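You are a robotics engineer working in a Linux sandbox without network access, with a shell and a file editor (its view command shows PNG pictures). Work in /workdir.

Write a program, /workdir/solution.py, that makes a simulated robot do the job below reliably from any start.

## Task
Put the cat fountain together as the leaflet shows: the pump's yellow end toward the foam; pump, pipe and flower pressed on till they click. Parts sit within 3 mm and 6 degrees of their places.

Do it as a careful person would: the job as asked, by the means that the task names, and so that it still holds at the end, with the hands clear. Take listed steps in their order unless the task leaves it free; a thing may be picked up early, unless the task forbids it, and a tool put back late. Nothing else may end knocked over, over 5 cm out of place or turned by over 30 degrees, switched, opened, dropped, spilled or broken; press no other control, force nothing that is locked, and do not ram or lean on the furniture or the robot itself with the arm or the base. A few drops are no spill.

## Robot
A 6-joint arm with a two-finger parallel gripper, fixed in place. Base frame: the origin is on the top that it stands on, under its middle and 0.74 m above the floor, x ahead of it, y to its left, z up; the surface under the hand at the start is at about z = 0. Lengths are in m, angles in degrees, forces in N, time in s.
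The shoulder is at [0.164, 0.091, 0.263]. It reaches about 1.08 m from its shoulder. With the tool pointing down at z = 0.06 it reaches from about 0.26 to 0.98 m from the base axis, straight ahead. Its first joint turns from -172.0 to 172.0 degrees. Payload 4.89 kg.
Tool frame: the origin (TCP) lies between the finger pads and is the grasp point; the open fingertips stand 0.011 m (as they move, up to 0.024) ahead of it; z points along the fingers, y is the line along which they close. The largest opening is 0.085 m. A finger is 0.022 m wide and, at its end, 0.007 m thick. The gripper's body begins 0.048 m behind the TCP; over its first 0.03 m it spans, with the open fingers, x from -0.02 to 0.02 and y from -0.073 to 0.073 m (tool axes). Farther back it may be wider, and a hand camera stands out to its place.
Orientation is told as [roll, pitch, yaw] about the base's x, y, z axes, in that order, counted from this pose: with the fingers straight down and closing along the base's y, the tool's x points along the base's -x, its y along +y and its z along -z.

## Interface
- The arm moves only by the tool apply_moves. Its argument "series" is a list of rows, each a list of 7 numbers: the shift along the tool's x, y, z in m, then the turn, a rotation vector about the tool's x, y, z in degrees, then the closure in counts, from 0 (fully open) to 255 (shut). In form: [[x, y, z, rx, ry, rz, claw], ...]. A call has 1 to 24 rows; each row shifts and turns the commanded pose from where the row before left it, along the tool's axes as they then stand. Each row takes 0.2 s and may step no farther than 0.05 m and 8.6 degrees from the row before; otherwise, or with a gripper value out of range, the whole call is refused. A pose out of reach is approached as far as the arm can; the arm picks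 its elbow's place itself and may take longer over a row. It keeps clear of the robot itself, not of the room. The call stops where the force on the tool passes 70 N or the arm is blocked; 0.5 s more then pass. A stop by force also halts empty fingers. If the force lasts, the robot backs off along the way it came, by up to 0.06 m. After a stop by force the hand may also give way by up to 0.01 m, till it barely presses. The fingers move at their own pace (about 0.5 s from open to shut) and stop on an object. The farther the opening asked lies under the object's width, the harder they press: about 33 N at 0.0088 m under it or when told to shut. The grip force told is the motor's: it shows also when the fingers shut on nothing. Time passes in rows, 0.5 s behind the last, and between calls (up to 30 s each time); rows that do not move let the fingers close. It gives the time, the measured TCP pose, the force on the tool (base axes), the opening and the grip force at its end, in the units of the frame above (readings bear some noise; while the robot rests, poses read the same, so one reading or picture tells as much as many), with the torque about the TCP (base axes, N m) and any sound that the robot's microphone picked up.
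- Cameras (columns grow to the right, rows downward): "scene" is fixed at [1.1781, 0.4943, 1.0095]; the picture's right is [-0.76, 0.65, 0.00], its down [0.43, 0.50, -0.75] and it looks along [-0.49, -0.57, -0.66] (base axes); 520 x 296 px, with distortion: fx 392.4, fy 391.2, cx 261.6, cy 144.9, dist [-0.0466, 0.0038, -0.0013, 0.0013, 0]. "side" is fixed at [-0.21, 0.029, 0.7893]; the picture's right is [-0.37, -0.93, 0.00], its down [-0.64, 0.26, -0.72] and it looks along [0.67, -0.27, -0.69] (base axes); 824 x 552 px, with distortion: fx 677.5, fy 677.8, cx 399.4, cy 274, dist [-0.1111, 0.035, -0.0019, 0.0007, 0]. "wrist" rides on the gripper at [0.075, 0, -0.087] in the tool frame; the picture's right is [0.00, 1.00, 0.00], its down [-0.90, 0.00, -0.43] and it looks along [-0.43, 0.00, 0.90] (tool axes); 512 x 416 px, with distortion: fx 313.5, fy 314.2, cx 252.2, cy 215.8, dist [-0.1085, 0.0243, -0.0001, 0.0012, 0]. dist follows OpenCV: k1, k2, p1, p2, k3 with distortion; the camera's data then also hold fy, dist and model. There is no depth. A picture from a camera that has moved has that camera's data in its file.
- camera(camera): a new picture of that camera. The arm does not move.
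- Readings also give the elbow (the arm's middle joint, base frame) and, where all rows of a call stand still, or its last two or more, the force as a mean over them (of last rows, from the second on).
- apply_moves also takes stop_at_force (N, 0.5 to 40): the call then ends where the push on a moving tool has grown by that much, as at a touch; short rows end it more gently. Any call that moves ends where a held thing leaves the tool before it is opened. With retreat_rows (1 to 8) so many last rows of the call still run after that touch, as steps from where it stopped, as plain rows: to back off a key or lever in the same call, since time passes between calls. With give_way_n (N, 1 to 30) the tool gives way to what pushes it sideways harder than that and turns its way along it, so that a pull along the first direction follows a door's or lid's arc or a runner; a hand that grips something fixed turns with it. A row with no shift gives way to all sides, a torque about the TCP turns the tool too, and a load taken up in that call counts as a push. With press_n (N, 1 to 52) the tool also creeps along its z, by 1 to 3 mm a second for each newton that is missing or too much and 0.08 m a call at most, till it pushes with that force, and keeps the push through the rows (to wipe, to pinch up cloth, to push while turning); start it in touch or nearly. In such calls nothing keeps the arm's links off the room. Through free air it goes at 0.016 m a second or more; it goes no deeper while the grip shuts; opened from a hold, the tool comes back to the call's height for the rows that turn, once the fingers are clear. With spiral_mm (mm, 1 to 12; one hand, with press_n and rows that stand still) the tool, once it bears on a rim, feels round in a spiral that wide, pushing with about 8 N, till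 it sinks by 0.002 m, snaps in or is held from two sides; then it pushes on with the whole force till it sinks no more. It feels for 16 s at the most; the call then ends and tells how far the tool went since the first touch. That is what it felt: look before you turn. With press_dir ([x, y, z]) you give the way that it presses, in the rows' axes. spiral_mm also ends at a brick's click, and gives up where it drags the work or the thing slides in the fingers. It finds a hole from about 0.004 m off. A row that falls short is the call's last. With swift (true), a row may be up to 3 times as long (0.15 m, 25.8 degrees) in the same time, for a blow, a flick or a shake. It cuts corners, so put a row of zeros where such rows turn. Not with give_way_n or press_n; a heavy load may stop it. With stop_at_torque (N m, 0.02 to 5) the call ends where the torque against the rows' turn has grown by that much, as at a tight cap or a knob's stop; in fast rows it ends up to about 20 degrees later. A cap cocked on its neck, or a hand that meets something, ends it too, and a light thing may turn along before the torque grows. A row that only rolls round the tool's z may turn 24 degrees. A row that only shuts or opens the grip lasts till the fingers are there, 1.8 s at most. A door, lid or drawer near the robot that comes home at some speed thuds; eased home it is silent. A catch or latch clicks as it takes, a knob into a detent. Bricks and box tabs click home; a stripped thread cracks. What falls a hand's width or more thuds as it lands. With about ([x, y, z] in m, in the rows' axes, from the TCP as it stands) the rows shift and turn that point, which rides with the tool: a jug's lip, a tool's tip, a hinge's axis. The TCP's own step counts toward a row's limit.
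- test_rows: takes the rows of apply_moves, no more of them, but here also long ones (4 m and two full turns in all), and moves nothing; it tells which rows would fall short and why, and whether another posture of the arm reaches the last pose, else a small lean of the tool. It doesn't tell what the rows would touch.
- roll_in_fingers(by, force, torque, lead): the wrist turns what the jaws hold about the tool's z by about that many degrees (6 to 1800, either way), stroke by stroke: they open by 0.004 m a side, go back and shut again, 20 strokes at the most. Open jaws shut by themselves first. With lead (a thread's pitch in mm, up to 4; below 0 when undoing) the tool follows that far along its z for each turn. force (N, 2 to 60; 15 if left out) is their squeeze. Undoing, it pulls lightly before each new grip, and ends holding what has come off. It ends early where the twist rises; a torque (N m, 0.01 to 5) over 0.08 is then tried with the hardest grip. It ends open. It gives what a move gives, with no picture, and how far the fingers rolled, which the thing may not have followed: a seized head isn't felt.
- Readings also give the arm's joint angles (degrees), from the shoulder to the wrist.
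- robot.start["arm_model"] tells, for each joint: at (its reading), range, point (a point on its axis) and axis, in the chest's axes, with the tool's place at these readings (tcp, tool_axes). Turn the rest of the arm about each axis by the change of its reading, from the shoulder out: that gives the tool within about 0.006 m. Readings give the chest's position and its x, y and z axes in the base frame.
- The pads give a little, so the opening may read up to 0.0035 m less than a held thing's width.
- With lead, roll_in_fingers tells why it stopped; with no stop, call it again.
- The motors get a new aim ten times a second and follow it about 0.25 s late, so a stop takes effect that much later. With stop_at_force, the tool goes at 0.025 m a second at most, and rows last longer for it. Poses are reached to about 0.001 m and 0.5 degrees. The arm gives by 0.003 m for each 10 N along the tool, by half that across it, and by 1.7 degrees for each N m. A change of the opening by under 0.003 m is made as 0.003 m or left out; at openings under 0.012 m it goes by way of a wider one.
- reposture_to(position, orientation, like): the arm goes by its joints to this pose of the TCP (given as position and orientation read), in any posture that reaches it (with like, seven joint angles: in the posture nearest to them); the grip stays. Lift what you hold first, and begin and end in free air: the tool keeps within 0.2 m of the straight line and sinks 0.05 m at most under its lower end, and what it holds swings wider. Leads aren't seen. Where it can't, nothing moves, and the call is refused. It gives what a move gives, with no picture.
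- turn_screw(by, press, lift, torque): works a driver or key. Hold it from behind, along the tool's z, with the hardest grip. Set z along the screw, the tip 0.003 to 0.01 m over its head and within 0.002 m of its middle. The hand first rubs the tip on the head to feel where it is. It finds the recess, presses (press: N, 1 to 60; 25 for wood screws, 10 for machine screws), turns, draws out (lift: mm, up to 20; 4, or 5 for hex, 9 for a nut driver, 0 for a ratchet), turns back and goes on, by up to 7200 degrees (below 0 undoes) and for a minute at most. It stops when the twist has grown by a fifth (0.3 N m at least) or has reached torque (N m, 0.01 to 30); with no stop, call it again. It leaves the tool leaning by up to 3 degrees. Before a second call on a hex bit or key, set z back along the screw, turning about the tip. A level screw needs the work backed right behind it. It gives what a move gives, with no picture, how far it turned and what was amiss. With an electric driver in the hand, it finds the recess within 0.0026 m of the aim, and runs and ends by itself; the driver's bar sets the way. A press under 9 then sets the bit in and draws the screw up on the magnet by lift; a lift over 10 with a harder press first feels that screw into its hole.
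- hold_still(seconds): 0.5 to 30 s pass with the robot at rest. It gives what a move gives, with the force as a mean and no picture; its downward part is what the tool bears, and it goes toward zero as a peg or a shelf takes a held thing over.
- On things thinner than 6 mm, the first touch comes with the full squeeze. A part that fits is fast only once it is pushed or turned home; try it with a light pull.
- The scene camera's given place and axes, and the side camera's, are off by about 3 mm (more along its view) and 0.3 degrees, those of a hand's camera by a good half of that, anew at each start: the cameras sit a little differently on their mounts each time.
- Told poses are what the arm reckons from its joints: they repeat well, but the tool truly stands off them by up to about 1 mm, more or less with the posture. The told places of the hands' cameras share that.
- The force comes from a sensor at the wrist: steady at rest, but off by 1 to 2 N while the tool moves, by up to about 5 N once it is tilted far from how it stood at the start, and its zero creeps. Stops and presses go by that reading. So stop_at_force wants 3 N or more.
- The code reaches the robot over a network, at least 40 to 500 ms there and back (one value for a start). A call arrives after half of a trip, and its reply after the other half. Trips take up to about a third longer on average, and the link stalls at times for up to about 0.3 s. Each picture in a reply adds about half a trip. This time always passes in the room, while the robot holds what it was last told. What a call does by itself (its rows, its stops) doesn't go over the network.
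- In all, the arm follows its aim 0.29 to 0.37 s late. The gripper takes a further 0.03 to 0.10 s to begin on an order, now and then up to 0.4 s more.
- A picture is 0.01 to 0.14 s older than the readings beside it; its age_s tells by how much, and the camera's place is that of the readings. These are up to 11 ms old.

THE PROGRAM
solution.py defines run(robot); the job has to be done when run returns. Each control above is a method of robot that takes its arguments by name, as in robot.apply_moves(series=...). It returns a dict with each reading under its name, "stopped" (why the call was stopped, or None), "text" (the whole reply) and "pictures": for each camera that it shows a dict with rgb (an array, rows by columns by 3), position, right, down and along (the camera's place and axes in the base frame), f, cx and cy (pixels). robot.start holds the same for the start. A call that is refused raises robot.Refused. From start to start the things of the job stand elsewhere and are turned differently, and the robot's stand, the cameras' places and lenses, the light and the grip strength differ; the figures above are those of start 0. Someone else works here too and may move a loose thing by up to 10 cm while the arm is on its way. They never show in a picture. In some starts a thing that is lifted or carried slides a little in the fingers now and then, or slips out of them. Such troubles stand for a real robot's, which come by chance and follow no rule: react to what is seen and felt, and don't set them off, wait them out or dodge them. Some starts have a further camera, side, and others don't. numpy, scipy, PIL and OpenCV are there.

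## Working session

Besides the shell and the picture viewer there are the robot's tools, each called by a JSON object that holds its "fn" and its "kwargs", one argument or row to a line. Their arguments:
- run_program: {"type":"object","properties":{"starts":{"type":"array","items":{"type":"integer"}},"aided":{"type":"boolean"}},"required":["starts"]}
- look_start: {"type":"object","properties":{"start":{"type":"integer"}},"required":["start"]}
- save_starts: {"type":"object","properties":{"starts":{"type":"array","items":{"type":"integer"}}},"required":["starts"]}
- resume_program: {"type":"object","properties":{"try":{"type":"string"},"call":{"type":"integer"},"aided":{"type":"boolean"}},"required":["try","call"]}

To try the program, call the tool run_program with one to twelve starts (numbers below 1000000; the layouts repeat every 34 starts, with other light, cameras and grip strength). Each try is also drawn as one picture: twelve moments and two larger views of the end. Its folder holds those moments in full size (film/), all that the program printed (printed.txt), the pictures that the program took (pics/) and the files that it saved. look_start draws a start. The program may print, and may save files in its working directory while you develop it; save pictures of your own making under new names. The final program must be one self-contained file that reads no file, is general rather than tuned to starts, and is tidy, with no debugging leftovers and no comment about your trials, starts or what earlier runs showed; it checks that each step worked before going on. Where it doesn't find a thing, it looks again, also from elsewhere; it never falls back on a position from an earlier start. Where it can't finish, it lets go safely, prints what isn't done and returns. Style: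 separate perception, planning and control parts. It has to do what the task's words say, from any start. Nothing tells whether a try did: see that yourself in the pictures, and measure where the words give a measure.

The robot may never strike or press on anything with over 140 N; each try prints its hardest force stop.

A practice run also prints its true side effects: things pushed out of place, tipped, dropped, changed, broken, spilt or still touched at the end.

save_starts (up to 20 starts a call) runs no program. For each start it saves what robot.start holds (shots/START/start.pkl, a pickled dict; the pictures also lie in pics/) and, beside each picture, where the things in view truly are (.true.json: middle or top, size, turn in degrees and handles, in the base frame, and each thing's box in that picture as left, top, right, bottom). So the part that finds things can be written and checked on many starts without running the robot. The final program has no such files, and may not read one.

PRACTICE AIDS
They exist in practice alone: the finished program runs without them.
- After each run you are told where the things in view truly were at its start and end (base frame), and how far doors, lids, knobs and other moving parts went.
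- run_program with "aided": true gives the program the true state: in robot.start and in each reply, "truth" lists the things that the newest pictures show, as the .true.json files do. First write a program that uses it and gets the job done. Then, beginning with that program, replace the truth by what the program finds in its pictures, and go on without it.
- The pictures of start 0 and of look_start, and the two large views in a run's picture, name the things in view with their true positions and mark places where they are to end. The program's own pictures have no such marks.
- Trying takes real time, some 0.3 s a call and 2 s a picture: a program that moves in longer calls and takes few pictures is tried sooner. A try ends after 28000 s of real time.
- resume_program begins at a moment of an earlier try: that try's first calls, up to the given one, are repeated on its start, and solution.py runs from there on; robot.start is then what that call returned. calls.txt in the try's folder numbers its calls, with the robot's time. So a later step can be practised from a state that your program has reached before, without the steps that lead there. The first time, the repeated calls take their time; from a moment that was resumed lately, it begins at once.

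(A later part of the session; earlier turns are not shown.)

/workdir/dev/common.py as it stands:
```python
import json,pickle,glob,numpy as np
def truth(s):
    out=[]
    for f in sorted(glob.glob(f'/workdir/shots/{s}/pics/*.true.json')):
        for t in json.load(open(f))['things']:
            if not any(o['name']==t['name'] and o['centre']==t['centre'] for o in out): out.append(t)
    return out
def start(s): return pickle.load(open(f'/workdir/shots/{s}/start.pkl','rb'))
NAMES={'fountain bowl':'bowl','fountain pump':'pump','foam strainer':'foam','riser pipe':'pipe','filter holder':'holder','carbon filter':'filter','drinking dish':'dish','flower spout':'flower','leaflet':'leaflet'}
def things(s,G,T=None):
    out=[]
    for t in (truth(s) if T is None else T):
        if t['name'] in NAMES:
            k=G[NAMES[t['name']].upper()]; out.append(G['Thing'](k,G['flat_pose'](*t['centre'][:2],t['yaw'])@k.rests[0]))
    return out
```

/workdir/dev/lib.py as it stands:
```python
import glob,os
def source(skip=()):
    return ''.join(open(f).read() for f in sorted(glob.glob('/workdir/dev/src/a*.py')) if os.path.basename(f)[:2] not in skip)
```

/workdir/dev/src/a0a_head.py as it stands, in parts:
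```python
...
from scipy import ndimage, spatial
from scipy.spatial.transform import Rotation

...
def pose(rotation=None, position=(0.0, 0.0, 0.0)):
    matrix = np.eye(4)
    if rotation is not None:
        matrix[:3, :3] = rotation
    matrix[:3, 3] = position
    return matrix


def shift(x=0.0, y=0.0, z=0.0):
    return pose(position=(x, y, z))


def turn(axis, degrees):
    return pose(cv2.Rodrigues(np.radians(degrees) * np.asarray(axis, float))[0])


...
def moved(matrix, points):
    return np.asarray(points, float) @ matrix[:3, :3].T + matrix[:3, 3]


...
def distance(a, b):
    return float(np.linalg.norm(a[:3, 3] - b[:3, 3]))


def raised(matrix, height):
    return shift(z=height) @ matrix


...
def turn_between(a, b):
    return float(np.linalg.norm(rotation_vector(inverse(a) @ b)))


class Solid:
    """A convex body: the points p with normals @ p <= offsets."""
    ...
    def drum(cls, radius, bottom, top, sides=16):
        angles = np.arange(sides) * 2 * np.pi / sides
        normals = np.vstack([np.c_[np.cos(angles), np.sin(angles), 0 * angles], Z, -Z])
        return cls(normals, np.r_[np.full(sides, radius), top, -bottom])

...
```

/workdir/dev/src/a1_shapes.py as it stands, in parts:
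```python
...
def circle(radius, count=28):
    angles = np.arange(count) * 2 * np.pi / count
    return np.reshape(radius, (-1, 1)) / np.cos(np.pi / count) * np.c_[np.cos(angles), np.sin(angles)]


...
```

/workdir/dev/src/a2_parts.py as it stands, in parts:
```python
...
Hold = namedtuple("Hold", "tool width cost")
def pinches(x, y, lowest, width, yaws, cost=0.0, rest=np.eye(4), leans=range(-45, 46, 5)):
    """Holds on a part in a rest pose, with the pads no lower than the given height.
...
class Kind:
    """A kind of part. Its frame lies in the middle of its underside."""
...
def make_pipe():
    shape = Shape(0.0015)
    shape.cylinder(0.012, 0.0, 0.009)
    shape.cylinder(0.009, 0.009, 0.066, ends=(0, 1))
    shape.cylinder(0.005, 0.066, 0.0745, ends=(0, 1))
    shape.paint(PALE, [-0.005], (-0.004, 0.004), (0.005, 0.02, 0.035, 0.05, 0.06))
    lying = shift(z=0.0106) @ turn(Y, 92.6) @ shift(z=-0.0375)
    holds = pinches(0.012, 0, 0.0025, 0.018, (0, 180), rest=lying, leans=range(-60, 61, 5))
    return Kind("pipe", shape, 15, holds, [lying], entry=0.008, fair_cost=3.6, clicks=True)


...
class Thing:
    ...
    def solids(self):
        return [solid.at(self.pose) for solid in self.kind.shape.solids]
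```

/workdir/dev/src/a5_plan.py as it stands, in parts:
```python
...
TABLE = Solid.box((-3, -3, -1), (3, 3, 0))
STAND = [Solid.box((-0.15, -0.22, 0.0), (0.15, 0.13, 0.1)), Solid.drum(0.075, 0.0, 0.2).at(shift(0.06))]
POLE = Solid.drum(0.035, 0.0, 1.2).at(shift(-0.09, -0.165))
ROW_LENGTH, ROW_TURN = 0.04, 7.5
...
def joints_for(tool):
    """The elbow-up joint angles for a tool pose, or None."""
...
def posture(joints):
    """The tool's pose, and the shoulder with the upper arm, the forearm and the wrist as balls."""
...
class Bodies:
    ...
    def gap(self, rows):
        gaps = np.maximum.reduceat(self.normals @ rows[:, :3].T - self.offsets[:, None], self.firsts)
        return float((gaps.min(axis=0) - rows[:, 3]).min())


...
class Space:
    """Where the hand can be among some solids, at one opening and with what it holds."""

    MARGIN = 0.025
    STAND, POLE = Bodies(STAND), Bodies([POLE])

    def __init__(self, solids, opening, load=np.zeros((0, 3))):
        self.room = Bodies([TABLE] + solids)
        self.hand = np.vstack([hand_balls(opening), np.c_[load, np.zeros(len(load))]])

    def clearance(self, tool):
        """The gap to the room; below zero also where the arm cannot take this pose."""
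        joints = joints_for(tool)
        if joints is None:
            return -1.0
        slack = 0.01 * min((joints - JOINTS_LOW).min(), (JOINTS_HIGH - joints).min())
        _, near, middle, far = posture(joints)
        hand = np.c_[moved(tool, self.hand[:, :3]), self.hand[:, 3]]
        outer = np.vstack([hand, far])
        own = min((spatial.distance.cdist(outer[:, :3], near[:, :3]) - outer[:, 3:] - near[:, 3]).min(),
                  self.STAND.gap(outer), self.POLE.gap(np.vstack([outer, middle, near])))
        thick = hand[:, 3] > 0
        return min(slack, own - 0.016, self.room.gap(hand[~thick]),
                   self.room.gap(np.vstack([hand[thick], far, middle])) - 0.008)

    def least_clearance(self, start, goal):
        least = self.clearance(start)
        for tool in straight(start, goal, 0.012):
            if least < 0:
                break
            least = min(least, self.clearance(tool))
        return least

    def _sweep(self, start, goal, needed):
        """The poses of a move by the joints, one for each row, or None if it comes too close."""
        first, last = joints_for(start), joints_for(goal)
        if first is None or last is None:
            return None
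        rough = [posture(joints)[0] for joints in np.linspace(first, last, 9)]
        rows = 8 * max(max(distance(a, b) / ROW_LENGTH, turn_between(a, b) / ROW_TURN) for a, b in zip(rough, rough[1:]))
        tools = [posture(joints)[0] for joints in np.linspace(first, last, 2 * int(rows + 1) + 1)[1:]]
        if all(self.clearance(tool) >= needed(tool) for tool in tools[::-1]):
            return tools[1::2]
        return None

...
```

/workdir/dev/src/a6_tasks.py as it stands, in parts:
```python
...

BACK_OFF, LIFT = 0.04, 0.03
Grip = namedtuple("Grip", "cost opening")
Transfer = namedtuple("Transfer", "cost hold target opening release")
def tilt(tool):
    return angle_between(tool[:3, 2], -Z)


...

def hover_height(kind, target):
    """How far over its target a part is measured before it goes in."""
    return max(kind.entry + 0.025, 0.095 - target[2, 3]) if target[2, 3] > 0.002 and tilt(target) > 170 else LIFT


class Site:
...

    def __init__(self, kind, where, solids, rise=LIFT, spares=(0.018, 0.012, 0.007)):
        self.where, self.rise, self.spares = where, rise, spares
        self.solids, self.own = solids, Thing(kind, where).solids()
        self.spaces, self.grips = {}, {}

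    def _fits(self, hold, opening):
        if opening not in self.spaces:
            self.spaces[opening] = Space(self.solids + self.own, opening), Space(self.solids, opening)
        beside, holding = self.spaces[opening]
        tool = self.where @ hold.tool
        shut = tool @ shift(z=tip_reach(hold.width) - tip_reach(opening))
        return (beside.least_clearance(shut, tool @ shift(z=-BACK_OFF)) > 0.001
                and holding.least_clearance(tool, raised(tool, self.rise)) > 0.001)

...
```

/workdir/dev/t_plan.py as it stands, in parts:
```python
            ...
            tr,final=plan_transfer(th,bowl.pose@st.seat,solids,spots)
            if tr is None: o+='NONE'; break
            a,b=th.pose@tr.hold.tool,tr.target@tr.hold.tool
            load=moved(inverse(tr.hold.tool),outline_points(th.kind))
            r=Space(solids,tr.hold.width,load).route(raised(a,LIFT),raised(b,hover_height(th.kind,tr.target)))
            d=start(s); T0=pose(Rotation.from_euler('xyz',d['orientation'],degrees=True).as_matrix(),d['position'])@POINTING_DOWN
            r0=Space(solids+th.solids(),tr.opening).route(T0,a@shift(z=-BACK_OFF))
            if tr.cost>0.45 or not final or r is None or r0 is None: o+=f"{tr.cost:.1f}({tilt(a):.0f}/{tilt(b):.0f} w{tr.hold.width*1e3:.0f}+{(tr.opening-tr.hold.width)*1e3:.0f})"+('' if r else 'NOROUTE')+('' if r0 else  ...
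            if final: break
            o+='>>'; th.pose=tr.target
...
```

View /workdir/dev/a.png

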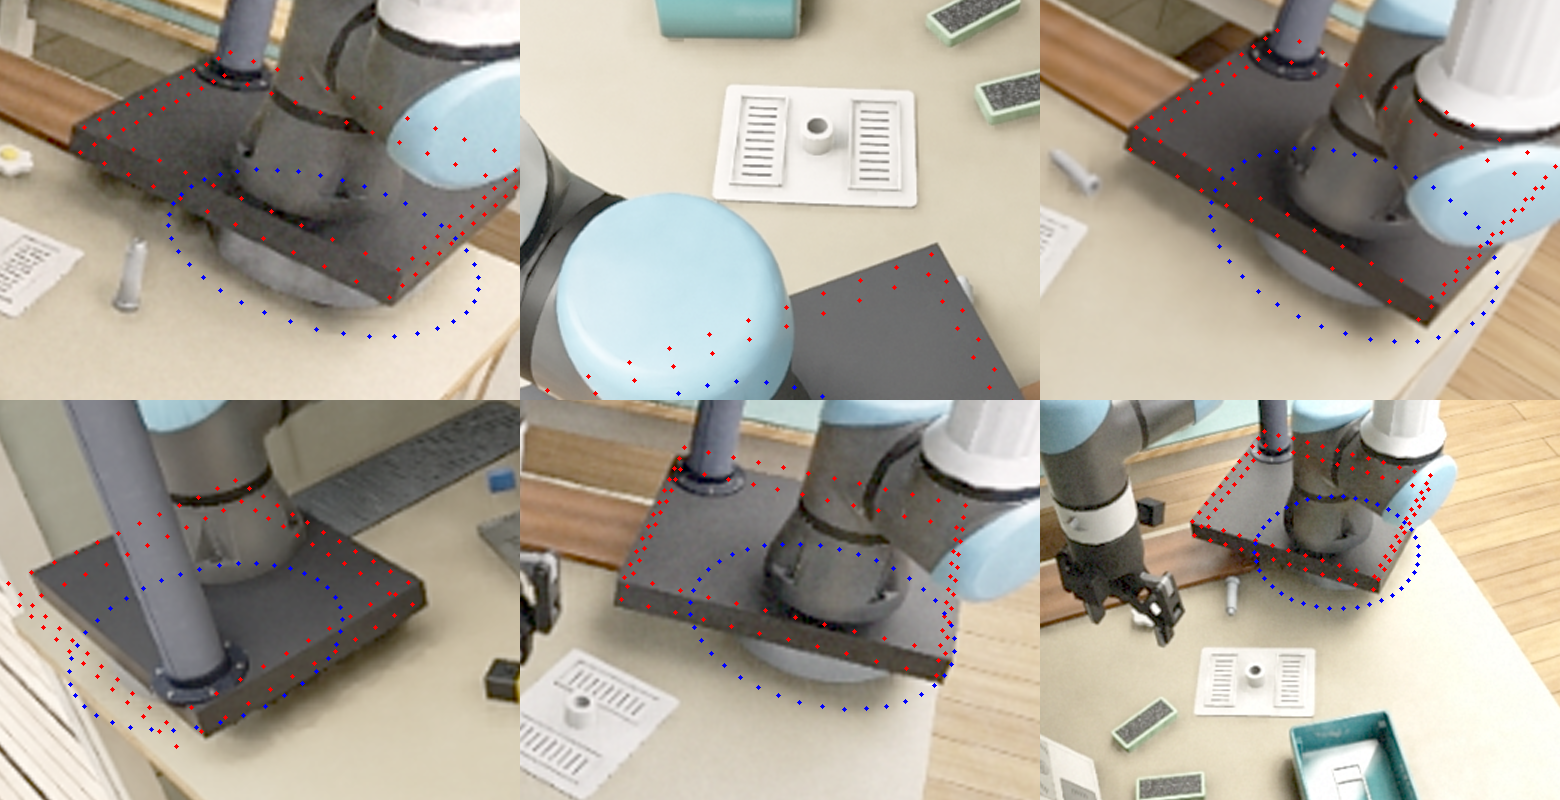

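```bash
cd /workdir/dev; python3 - <<'E'
from common import *
for s in range(34):
    for t in truth(s):
        if t['name'] not in NAMES: print(s,t['name'],t['centre'],t['size'],t['yaw'])
        elif t['tilt']!=(93 if t['name']=='riser pipe' else 0) or (t['name']=='riser pipe' and t['centre'][2]!=0.011): print(s,t)
E
python3 - <<'E'
p='src/a5_plan.py'; s=open(p).read()
s=s.replace("STAND = [Solid.box((-0.15, -0.22, 0.0), (0.15, 0.13, 0.1)), Solid.drum(0.075, 0.0, 0.2).at(shift(0.06))]",
"STAND = [Solid.box((-0.125, -0.22, 0.07), (0.148, 0.122, 0.1)), Solid.drum(0.12, 0.0, 0.07),\n         Solid.drum(0.075, 0.1, 0.2).at(shift(0.06))]")
s=s.replace("POLE = Solid.drum(0.035, 0.0, 1.2).at(shift(-0.09, -0.165))","POLE = Solid.drum(0.03, 0.1, 1.2).at(shift(-0.08, -0.168))")
open(p,'w').write(s)
E
cat > t_dbg.py <<'E'
import lib,sys; exec(lib.source())
def why(sp,tool):
    joints=joints_for(tool)
    if joints is None: return 'no ik'
    _, near, middle, far = posture(joints)
    hand = np.c_[moved(tool, sp.hand[:, :3]), sp.hand[:, 3]]; outer=np.vstack([hand,far]); th=hand[:,3]>0
    return np.round(joints),dict(self=round((spatial.distance.cdist(outer[:, :3], near[:, :3]) - outer[:, 3:] - near[:, 3]).min(),3),stand=round(sp.STAND.gap(outer),3),pole=round(sp.POLE.gap(np.vstack([outer,middle,near])),3),room=round(sp.room.gap(hand),3),arm=round(sp.room.gap(np.vstack([far,middle])),3))
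from common import *
for s,k in ((0,PIPE),(19,FOAM),(19,PIPE)):
    t=[t for t in things(s,globals()) if t.kind is k][0]
    for h in k.holds[::2]:
        w=why(Space([],h.width+.007),t.pose@h.tool)
        if w!='no ik' and min(w[1].values())>-0.01: print(s,k.name,h.width,round(tilt(t.pose@h.tool)),*w)
E
python3 t_dbg.py | sed 's/np.float64//g'
```

```text
6 long oak board [-0.02, -0.37, 0.008] [0.14, 0.44, 0.015] 179.0
8 ribbed drying mat [0.205, 0.389, 0.003] [0.15, 0.44, 0.006] -44.0
10 long oak board [0.841, -0.248, 0.008] [0.14, 0.44, 0.015] -46.0
21 {'name': 'riser pipe', 'centre': [0.184, -0.287, 0.038], 'size': [0.024, 0.024, 0.075], 'yaw': -153.0, 'tilt': 0, 'foot_top_z': [0.0, 0.075], 'box': [302, 96, 309, 110]}
24 long oak board [-0.02, -0.37, 0.008] [0.14, 0.44, 0.015] 179.0
25 {'name': 'riser pipe', 'centre': [0.169, -0.287, 0.038], 'size': [0.024, 0.024, 0.075], 'yaw': 158.0, 'tilt': 0, 'foot_top_z': [0.0, 0.075], 'box': [301, 63, 308, 80]}
26 {'name': 'riser pipe', 'centre': [0.242, -0.067, 0.038], 'size': [0.024, 0.024, 0.075], 'yaw': -168.0, 'tilt': 0, 'foot_top_z': [0.0, 0.075], 'box': [379, 162, 391, 187]}
28 {'name': 'riser pipe', 'centre': [0.108, -0.321, 0.038], 'size': [0.024, 0.024, 0.075], 'yaw': 153.0, 'tilt': 0, 'foot_top_z': [0.0, 0.075], 'box': [318, 102, 324, 118]}
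29 {'name': 'riser pipe', 'centre': [0.216, -0.711, 0.038], 'size': [0.024, 0.024, 0.075], 'yaw': -66.0, 'tilt': 0, 'foot_top_z': [0.0, 0.075], 'box': [278, 230, 287, 251]}
0 pipe 0.018 20 [-86.  19. 153. 162. 107. -57.] {'self': (0.076), 'stand': -0.002, 'pole': 0.06, 'room': 0.003, 'arm': 0.149}
0 pipe 0.018 30 [-80.  22. 147. 150. 113. -49.] {'self': (0.11), 'stand': 0.006, 'pole': 0.079, 'room': 0.003, 'arm': 0.137}
0 pipe 0.018 40 [-75.  26. 141. 138. 119. -40.] {'self': (0.144), 'stand': 0.014, 'pole': 0.098, 'room': 0.003, 'arm': 0.118}
0 pipe 0.018 50 [-72.  31. 135. 125. 123. -32.] {'self': (0.176), 'stand': 0.02, 'pole': 0.119, 'room': 0.003, 'arm': 0.096}
0 pipe 0.018 60 [-69.  37. 128. 113. 125. -24.] {'self': (0.206), 'stand': 0.017, 'pole': 0.128, 'room': 0.003, 'arm': 0.069}
0 pipe 0.018 45 [-73.  28. 138. 131. 121. 144.] {'self': (0.161), 'stand': 0.018, 'pole': 0.109, 'room': 0.003, 'arm': 0.108}
0 pipe 0.018 35 [-77.  24. 144. 144. 116. 136.] {'self': (0.127), 'stand': 0.01, 'pole': 0.088, 'room': 0.003, 'arm': 0.128}
0 pipe 0.018 25 [-83.  21. 150. 156. 110. 127.] {'self': (0.094), 'stand': 0.002, 'pole': 0.069, 'room': 0.003, 'arm': 0.144}
0 pipe 0.018 15 [-90.  19. 156. 168. 103. 118.] {'self': (0.057), 'stand': -0.006, 'pole': 0.052, 'room': 0.003, 'arm': 0.154}
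19 foam 0.036 35 [ -66.   39.  160.  207.  124. -104.] {'self': (0.034), 'stand': -0.009, 'pole': 0.114, 'room': 0.014, 'arm': 0.138}
19 foam 0.036 45 [-58.  44. 157. 205. 135. -95.] {'self': (0.052), 'stand': -0.002, 'pole': 0.128, 'room': 0.014, 'arm': 0.117}
19 foam 0.036 40 [-61.  42. 159. 207. 130.  80.] {'self': (0.042), 'stand': -0.005, 'pole': 0.127, 'room': 0.014, 'arm': 0.128}
19 foam 0.018 45 [-80.  28. 129. 115. 108. 161.] {'self': (0.201), 'stand': 0.025, 'pole': 0.086, 'room': 0.013, 'arm': 0.118}
19 foam 0.018 35 [-82.  22. 136. 127. 105. 157.] {'self': (0.168), 'stand': 0.026, 'pole': 0.074, 'room': 0.013, 'arm': 0.139}
19 foam 0.018 25 [-85.  18. 143. 139. 102. 152.] {'self': (0.13), 'stand': 0.024, 'pole': 0.065, 'room': 0.013, 'arm': 0.154}
19 foam 0.018 15 [-89.  15. 151. 153.  98. 146.] {'self': (0.09), 'stand': 0.011, 'pole': 0.065, 'room': 0.013, 'arm': 0.164}
19 foam 0.018 5 [-94.  14. 158. 168.  93. 140.] {'self': (0.043), 'stand': -0.003, 'pole': 0.044, 'room': 0.013, 'arm': 0.168}
19 foam 0.018 5 [-102.   19.  166.  188.   86.  133.] {'self': (-0.004), 'stand': -0.003, 'pole': 0.026, 'room': 0.013, 'arm': 0.168}
19 foam 0.018 0 [-97.  16. 162. 178.  90. -43.] {'self': (0.019), 'stand': -0.003, 'pole': 0.044, 'room': 0.013, 'arm': 0.168}
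19 foam 0.018 10 [-91.  14. 154. 160.  96. -37.] {'self': (0.067), 'stand': 0.003, 'pole': 0.052, 'room': 0.013, 'arm': 0.167}
19 foam 0.018 20 [-86.  16. 147. 146. 101. -31.] {'self': (0.11), 'stand': 0.019, 'pole': 0.066, 'room': 0.013, 'arm': 0.16}
19 foam 0.018 30 [-83.  20. 140. 133. 104. -26.] {'self': (0.151), 'stand': 0.025, 'pole': 0.068, 'room': 0.013, 'arm': 0.147}
19 foam 0.018 40 [-80.  25. 133. 121. 107. -21.] {'self': (0.185), 'stand': 0.025, 'pole': 0.08, 'room': 0.013, 'arm': 0.129}
```

```bash
cd /workdir/dev; python3 - <<'E'
p='src/a5_plan.py'; s=open(p).read()
s=s.replace("min(slack, own - 0.016,","min(slack, 5 * (own - 0.014),").replace("slack = 0.01 *","slack = 0.02 *")
a=s.index("    def _sweep(")
s=s[:a]+'''    def _sweep(self, first, last, needed):
        """The poses of a move by the joints, one for each row, or None if it comes too close."""
        rough = [posture(joints)[0] for joints in np.linspace(first, last, 9)]
        rows = 8 * max(max(distance(a, b) / ROW_LENGTH, turn_between(a, b) / ROW_TURN) for a, b in zip(rough, rough[1:]))
        tools = [posture(joints)[0] for joints in np.linspace(first, last, 2 * int(rows + 1) + 1)[1:]]
        if all(self.clearance(tool) >= needed(tool) for tool in tools[3::4] + tools):
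            return tools[1::2]
        return None

    def route(self, start, goal):
        """A clear way to the goal, as direct as may be, or None."""
        ends = [(end, self.clearance(end) - 0.002) for end in (start, goal)]
        if ends[0][1] < -0.9 or ends[1][1] < -0.002:
            return None

        def needed(tool):
            return min([self.MARGIN] + [gap + 0.15 * distance(tool, end) for end, gap in ends])

        stops = [start, goal] + [via for via in detours(start) + detours(goal) if self.clearance(via) >= needed(via)]
        joints = [joints_for(stop) for stop in stops]
        lengths = np.array([[0.02 + distance(a, b) + turn_between(a, b) / 900 for a in stops] for b in stops])
        sweeps = {}
        while True:
            before = csgraph.dijkstra(lengths, indices=0, return_predecessors=True)[1]
            if before[1] < 0:
                return None
            legs = [(before[1], 1)]
            while legs[0][0] != 0:
                legs.insert(0, (before[legs[0][0]], legs[0][0]))
            for a, b in legs:
                sweeps[a, b] = sweeps.get((a, b)) or self._sweep(joints[a], joints[b], needed)
                if not sweeps[a, b]:
                    lengths[a, b] = 0
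                    break
            else:
                return [tool for leg in legs for tool in sweeps[leg]]


def detours(tool):
    """Poses by which to leave or reach a tight one: higher up, farther back, or upright at an easy radius."""
    vias = [raised(tool, height) for height in (0.04, 0.09, 0.15)] + [tool @ shift(z=-back) for back in (0.05, 0.12)]
    joints = joints_for(tool)
    for lift, elbow in ((10.0, 122.0), (0.0, 112.0), (25.0, 85.0)):
        vias.append(posture([np.clip(joints[0], -90, 90), lift, elbow, lift + elbow, 90.0, joints[5]])[0])
    return vias


'''
open(p,'w').write(s)
p='src/a0a_head.py'; s=open(p).read()
s=s.replace("from scipy.spatial.transform","from scipy.sparse import csgraph\nfrom scipy.spatial.transform")
open(p,'w').write(s)
p='src/a2_parts.py'; s=open(p).read()
s=s.replace('''    holds = pinches(0.012, 0, 0.0025, 0.018, (0, 180), rest=lying, leans=range(-60, 61, 5))
    return Kind("pipe", shape, 15, holds, [lying],''','''    across = pinches(0.012, 0, 0.0025, 0.018, (0, 180), rest=lying, leans=range(-60, 61, 5))
    rolled = pinches(0.012, 0, 0.006, 0.018, (0, 180), rest=lying)
    holds = (across + pinches(0, 0, 0.04, 0.018, range(0, 360, 30), leans=range(-45, 46, 15))
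             + [Hold(turn(Z, roll) @ hold.tool, hold.width, 1.0) for hold in rolled for roll in (-14, -7, 7, 14)])
    return Kind("pipe", shape, 15, holds, [lying, np.eye(4)],''')
open(p,'w').write(s)
p='common.py'; s=open(p).read()
s=s.replace("@k.rests[0]))","@k.rests[1 if k.name=='pipe' and t['tilt']==0 else 0]))")
open(p,'w').write(s)
E
timeout 550 python3 t_plan.py
```

```text
0 pipe:NONE 8
1 pipe:2.7(55/38 w18+18) 6
2 pipe:2.6(50/43 w18+18) 5
3 pipe:2.6(55/38 w18+18) 5
4 pump:0.6(10/10 w48+18) pipe:2.5(55/38 w18+18) 5
5 pipe:2.5(55/38 w18+18) 5
6 pipe:0.0(0/0 w18+18)>>2.5(55/38 w18+18) 11
7 pipe:2.6(55/38 w18+18) 6
8 pipe:2.6(50/43 w18+18) flower:0.0(0/0 w48+18)NOROUTE0 5
9 pipe:2.5(55/38 w18+18) 5
10 pipe:3.0(45/48 w18+18) dish:0.3(15/15 w44+18)NOROUTE 5
11 pipe:2.5(55/38 w18+18) dish:0.5(20/20 w44+18) 4
12 pipe:0.1(0/0 w18+18)>>2.6(50/43 w18+18) 11
13 pipe:2.7(45/48 w18+18) 5
14 pipe:0.1(0/0 w18+18)>>2.7(45/48 w18+18) filter:0.6(20/20 w42+18) 14
15 pipe:3.4(30/63 w18+18) 5
16 pipe:0.1(0/0 w18+18)>>3.0(40/53 w18+18) 10
17 pipe:3.1(35/58 w18+18) 5
18 pipe:2.8(55/38 w18+18) 5
19 foam:1.0(20/20 w18+18)>> pipe:2.2(17/17 w18+7)>>2.7(55/38 w18+18) 13
20 pipe:1.6(30/30 w18+18)>>2.6(55/38 w18+18) 11
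21  9
22 pipe:2.7(55/38 w18+18) filter:1.7(35/35 w42+18)>> dish:0.1(5/5 w44+18)NOROUTE 8
23 pump:0.8(20/20 w36+18) pipe:0.1(0/0 w18+18)>>2.7(55/38 w18+18) 11
24 pipe:2.7(45/48 w18+18) 5
25  7
26 pump:0.5(5/5 w48+18) pipe:1.1(30/30 w18+18) 7
27 pipe:0.1(0/0 w18+18)>>3.1(40/53 w18+18) 10
28 foam:1.1(25/25 w18+18)>> 9
29 pump:0.0(0/0 w36+18)NOROUTE dish:0.5(20/20 w44+18) 9
30 pump:0.5(10/10 w48+18) foam:0.5(20/20 w36+18) pipe:0.2(0/0 w18+18)>>2.5(55/38 w18+18) holder:0.1(0/0 w32+18)NOROUTE 10
31 pipe:2.5(55/38 w18+18) 6
32 pipe:3.5(30/63 w18+18) 5
33 pipe:0.1(0/0 w18+18)>>3.4(30/63 w18+18) 10
```

```bash
cd /workdir/dev; python3 - <<'E'
s=open('t_plan.py').read()
s=s.replace("import lib,sys; exec(lib.source())","import lib,sys; exec(lib.source()); exec(open('t_dbg.py').read().split('from common')[0].split('\\n',1)[1])")
s=s.replace("            if final: break","""            if r is None:
                sp=Space(solids,tr.hold.width,load)
                for e in (raised(a,LIFT),raised(b,hover_height(th.kind,tr.target))): print('   ',e[:3,3].round(3),why(sp,e),[round(sp.clearance(v),3) for v in detours(e)])
            if r0 is None:
                sp=Space(solids+th.solids(),tr.opening)
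                for e in (T0,a@shift(z=-BACK_OFF)): print('   0',e[:3,3].round(3),why(sp,e),[round(sp.clearance(v),3) for v in detours(e)])
            if final: break""")
s=s.replace("if tr is None: o+='NONE'; break","""if tr is None:
                for h in th.kind.holds[:50]:
                    sp=Space(solids,h.width+.007); t=th.pose@h.tool
                    if sp.clearance(t)>0: print('   ',round(tilt(t)),why(sp,t),sp.clearance(t@shift(z=-.04)),sp.clearance(raised(t,.03)))
                o+='NONE'; break""")
open('t_plan.py','w').write(s)
E
timeout 550 python3 t_plan.py 0 8 10 22 29 30 | sed 's/np.float64//g'
```

```text
    45 (array([-73.,  28., 138., 131., 121., -36.]), {'self': (0.161), 'stand': 0.018, 'pole': 0.109, 'room': 0.003, 'arm': 0.078}) 0.020505298565396707 -0.05953620269258297
    50 (array([-72.,  31., 135., 125., 123., -32.]), {'self': (0.176), 'stand': 0.02, 'pole': 0.119, 'room': 0.003, 'arm': 0.074}) 0.028443326587774407 -0.05167838610126257
    55 (array([-70.,  34., 131., 119., 124., -28.]), {'self': (0.191), 'stand': 0.016, 'pole': 0.128, 'room': 0.003, 'arm': 0.062}) 0.025649918553289436 -0.04392098518330425
    60 (array([-69.,  37., 128., 113., 125., -24.]), {'self': (0.206), 'stand': 0.017, 'pole': 0.128, 'room': 0.003, 'arm': 0.049}) 0.02268032566031095 -0.039489740265148406
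0 pipe:NONE 9
   0 [0.38  0.223 0.311] (array([ 15., -15., 123., 108.,  90.,  15.]), {'self': (0.226), 'stand': 0.218, 'pole': 0.054, 'room': 0.22, 'arm': 0.19}) [0.168, 0.159, 0.16, 0.166, 0.158, 0.103, 0.165, 0.005]
   0 [ 0.891 -0.088  0.069] (array([-15.,  60.,  55., 115.,  90.,  -0.]), {'self': (0.289), 'stand': 0.566, 'pole': 0.128, 'room': 0.009, 'arm': 0.032}) [0.009, 0.015, 0.034, 0.01, 0.027, 0.086, 0.171, 0.138]
8 pipe:2.6(50/43 w18+18) flower:0.0(0/0 w48+18)NOROUTE0 5
    [0.186 0.2   0.069] (array([ 24.,   1., 156., 142.,  91.,  -3.]), {'self': (0.059), 'stand': 0.024, 'pole': 0.128, 'room': 0.017, 'arm': 0.123}) [-0.097, 0.026, -0.042, -0.04, 0.06, 0.025, 0.087, -0.046]
    [0.356 0.044 0.176] (array([ -8.,  -9., 140., 122., 102., -52.]), {'self': (0.127), 'stand': 0.09, 'pole': 0.101, 'room': 0.038, 'arm': 0.189}) [0.072, 0.122, (0.167), 0.08, 0.147, 0.055, 0.137, 0.073]
10 pipe:3.0(45/48 w18+18) dish:0.3(15/15 w44+18)NOROUTE 5
    [ 0.266 -0.194  0.067] (array([-71.,   5., 155., 155.,  91.,  -6.]), {'self': (0.063), 'stand': 0.024, 'pole': 0.11, 'room': 0.035, 'arm': 0.048}) [-0.06, -0.112, -0.167, -0.051, -0.13, 0.041, 0.001, 0.123]
    [ 0.381 -0.474  0.174] (array([-68.,  22., 104., 122.,  93., -35.]), {'self': (0.277), 'stand': 0.185, 'pole': 0.11, 'room': 0.038, 'arm': 0.157}) [0.072, 0.107, 0.089, 0.081, 0.104, 0.038, -0.005, 0.123]
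22 pipe:2.7(55/38 w18+18) filter:1.7(35/35 w42+18)>> dish:0.1(5/5 w44+18)NOROUTE 7
    [ 0.577 -0.018  0.067] (array([-17.,  27., 121., 148.,  90., -26.]), {'self': (0.233), 'stand': 0.248, 'pole': 0.128, 'room': 0.01, 'arm': 0.034}) [0.01, 0.017, 0.03, 0.01, 0.024, 0.042, 0.079, -0.087]
    [ 0.282 -0.31   0.132] (array([-75.,   3., 140., 143.,  90.,  18.]), {'self': (0.147), 'stand': 0.079, 'pole': 0.106, 'room': 0.045, 'arm': 0.192}) [0.067, 0.117, 0.131, 0.077, 0.147, 0.073, 0.195, 0.159]
29 pump:0.0(0/0 w36+18)NOROUTE dish:0.5(20/20 w44+18) 9
    [ 0.213 -0.294  0.067] (array([-86.,  11., 151., 162.,  90.,  13.]), {'self': (0.089), 'stand': 0.033, 'pole': 0.071, 'room': 0.023, 'arm': 0.166}) [-0.09, 0.05, 0.122, -0.103, 0.122, 0.073, 0.135, -0.035]
    [ 0.554 -0.161  0.17 ] (array([-33.,  15., 117., 132.,  90.,  66.]), {'self': (0.247), 'stand': 0.27, 'pole': 0.128, 'room': 0.028, 'arm': 0.189}) [0.067, 0.116, 0.176, 0.077, 0.147, 0.034, 0.156, 0.129]
30 pump:0.5(10/10 w48+18) foam:0.5(20/20 w36+18) pipe:0.2(0/0 w18+18)>>2.5(55/38 w18+18) holder:0.1(0/0 w32+18)NOROUTE 9
```

```bash
cd /workdir/dev; python3 - <<'E'
p='src/a5_plan.py'; s=open(p).read()
s=s.replace('''    def route(self, start, goal):
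        """A clear way to the goal, as direct as may be, or None."""
''','''    def route(self, start, goal):
        """A clear way to the goal, as direct as may be, or None."""
        return self._route(start, goal, 0.025) or self._route(start, goal, 0.008)

    def _route(self, start, goal, margin):
''').replace("    MARGIN = 0.025\n","").replace("[self.MARGIN]","[margin]")
s=s.replace('''    joints = joints_for(tool)
    for lift, elbow in''','''    vias += [shift(x, y, z) @ tool for x, y in circle(0.07, 6) for z in (0.01, 0.05)]
    joints = joints_for(tool)
    for lift, elbow in''').replace("higher up, farther back, or upright","higher up, farther back, aside, or upright")
open(p,'w').write(s)
p='src/a6_tasks.py'; s=open(p).read()
s=s.replace('''BACK_OFF, LIFT = 0.04, 0.03
''','''BACK_OFF = 0.04
''')
s=s.replace('''def hover_height(kind, target):
    """How far over its target a part is measured before it goes in."""
    return max(kind.entry + 0.025, 0.095 - target[2, 3]) if target[2, 3] > 0.002 and tilt(target) > 170 else LIFT
''','''def lifted(tool):
    """Just clear of the table, and back the way that the hand came."""
    return raised(tool, 0.012) @ shift(z=-0.02)


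def hover_height(kind, seat):
    """How far over its seat a part is measured before it goes in."""
    return max(kind.entry + 0.025, 0.095 - seat[2, 3])
''')
s=s.replace("rise=LIFT","rise=None").replace("holding.least_clearance(tool, raised(tool, self.rise))","holding.least_clearance(tool, raised(tool, self.rise) if self.rise else lifted(tool))")
open(p,'w').write(s)
s=open('t_plan.py').read()
s=s.replace("raised(a,LIFT)","lifted(a)").replace("raised(b,hover_height(th.kind,tr.target))","(raised(b,hover_height(th.kind,tr.target)) if final else lifted(b))").replace("tr.cost>0.45","tr.cost>(0.45 if th.kind is not PIPE else 3.6)")
open('t_plan.py','w').write(s)
E
timeout 550 python3 t_plan.py | sed 's/np.float64//g' | tr '\n' '|'
```

```text
0  8|1  7|2  6|3  6|4 pump:0.6(10/10 w48+18) 6|5  6|6 pipe:0.0(0/0 w18+18)>> 13|7  8|8  7|9  6|10  7|11 dish:0.5(20/20 w44+18) 5|12 pipe:0.1(0/0 w18+18)>> 10|13  7|14 pipe:0.1(0/0 w18+18)>> filter:0.6(20/20 w42+18) 16|15  6|16 pipe:0.1(0/0 w18+18)>> 11|17  7|18  7|19 foam:1.0(20/20 w18+18)>> pipe:2.2(17/17 w18+7)>> 15|20 pipe:1.6(30/30 w18+18)>> 10|21  10|22 filter:1.7(35/35 w42+18)>> 9|23 pump:0.8(20/20 w36+18) pipe:0.1(0/0 w18+18)>> 11|24  7|25  8|26 pump:0.5(5/5 w48+18) 8|27 pipe:0.1(0/0 w18+18)>> 13|28 foam:1.1(25/25 w18+18)>> 11|29 dish:0.5(20/20 w44+18) 11|30 foam:0.5(20/20 w36+18) pipe:0.2(0/0 w18+18)>> 12|31  7|32  7|33 pipe:0.1(0/0 w18+18)>> 12|
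```

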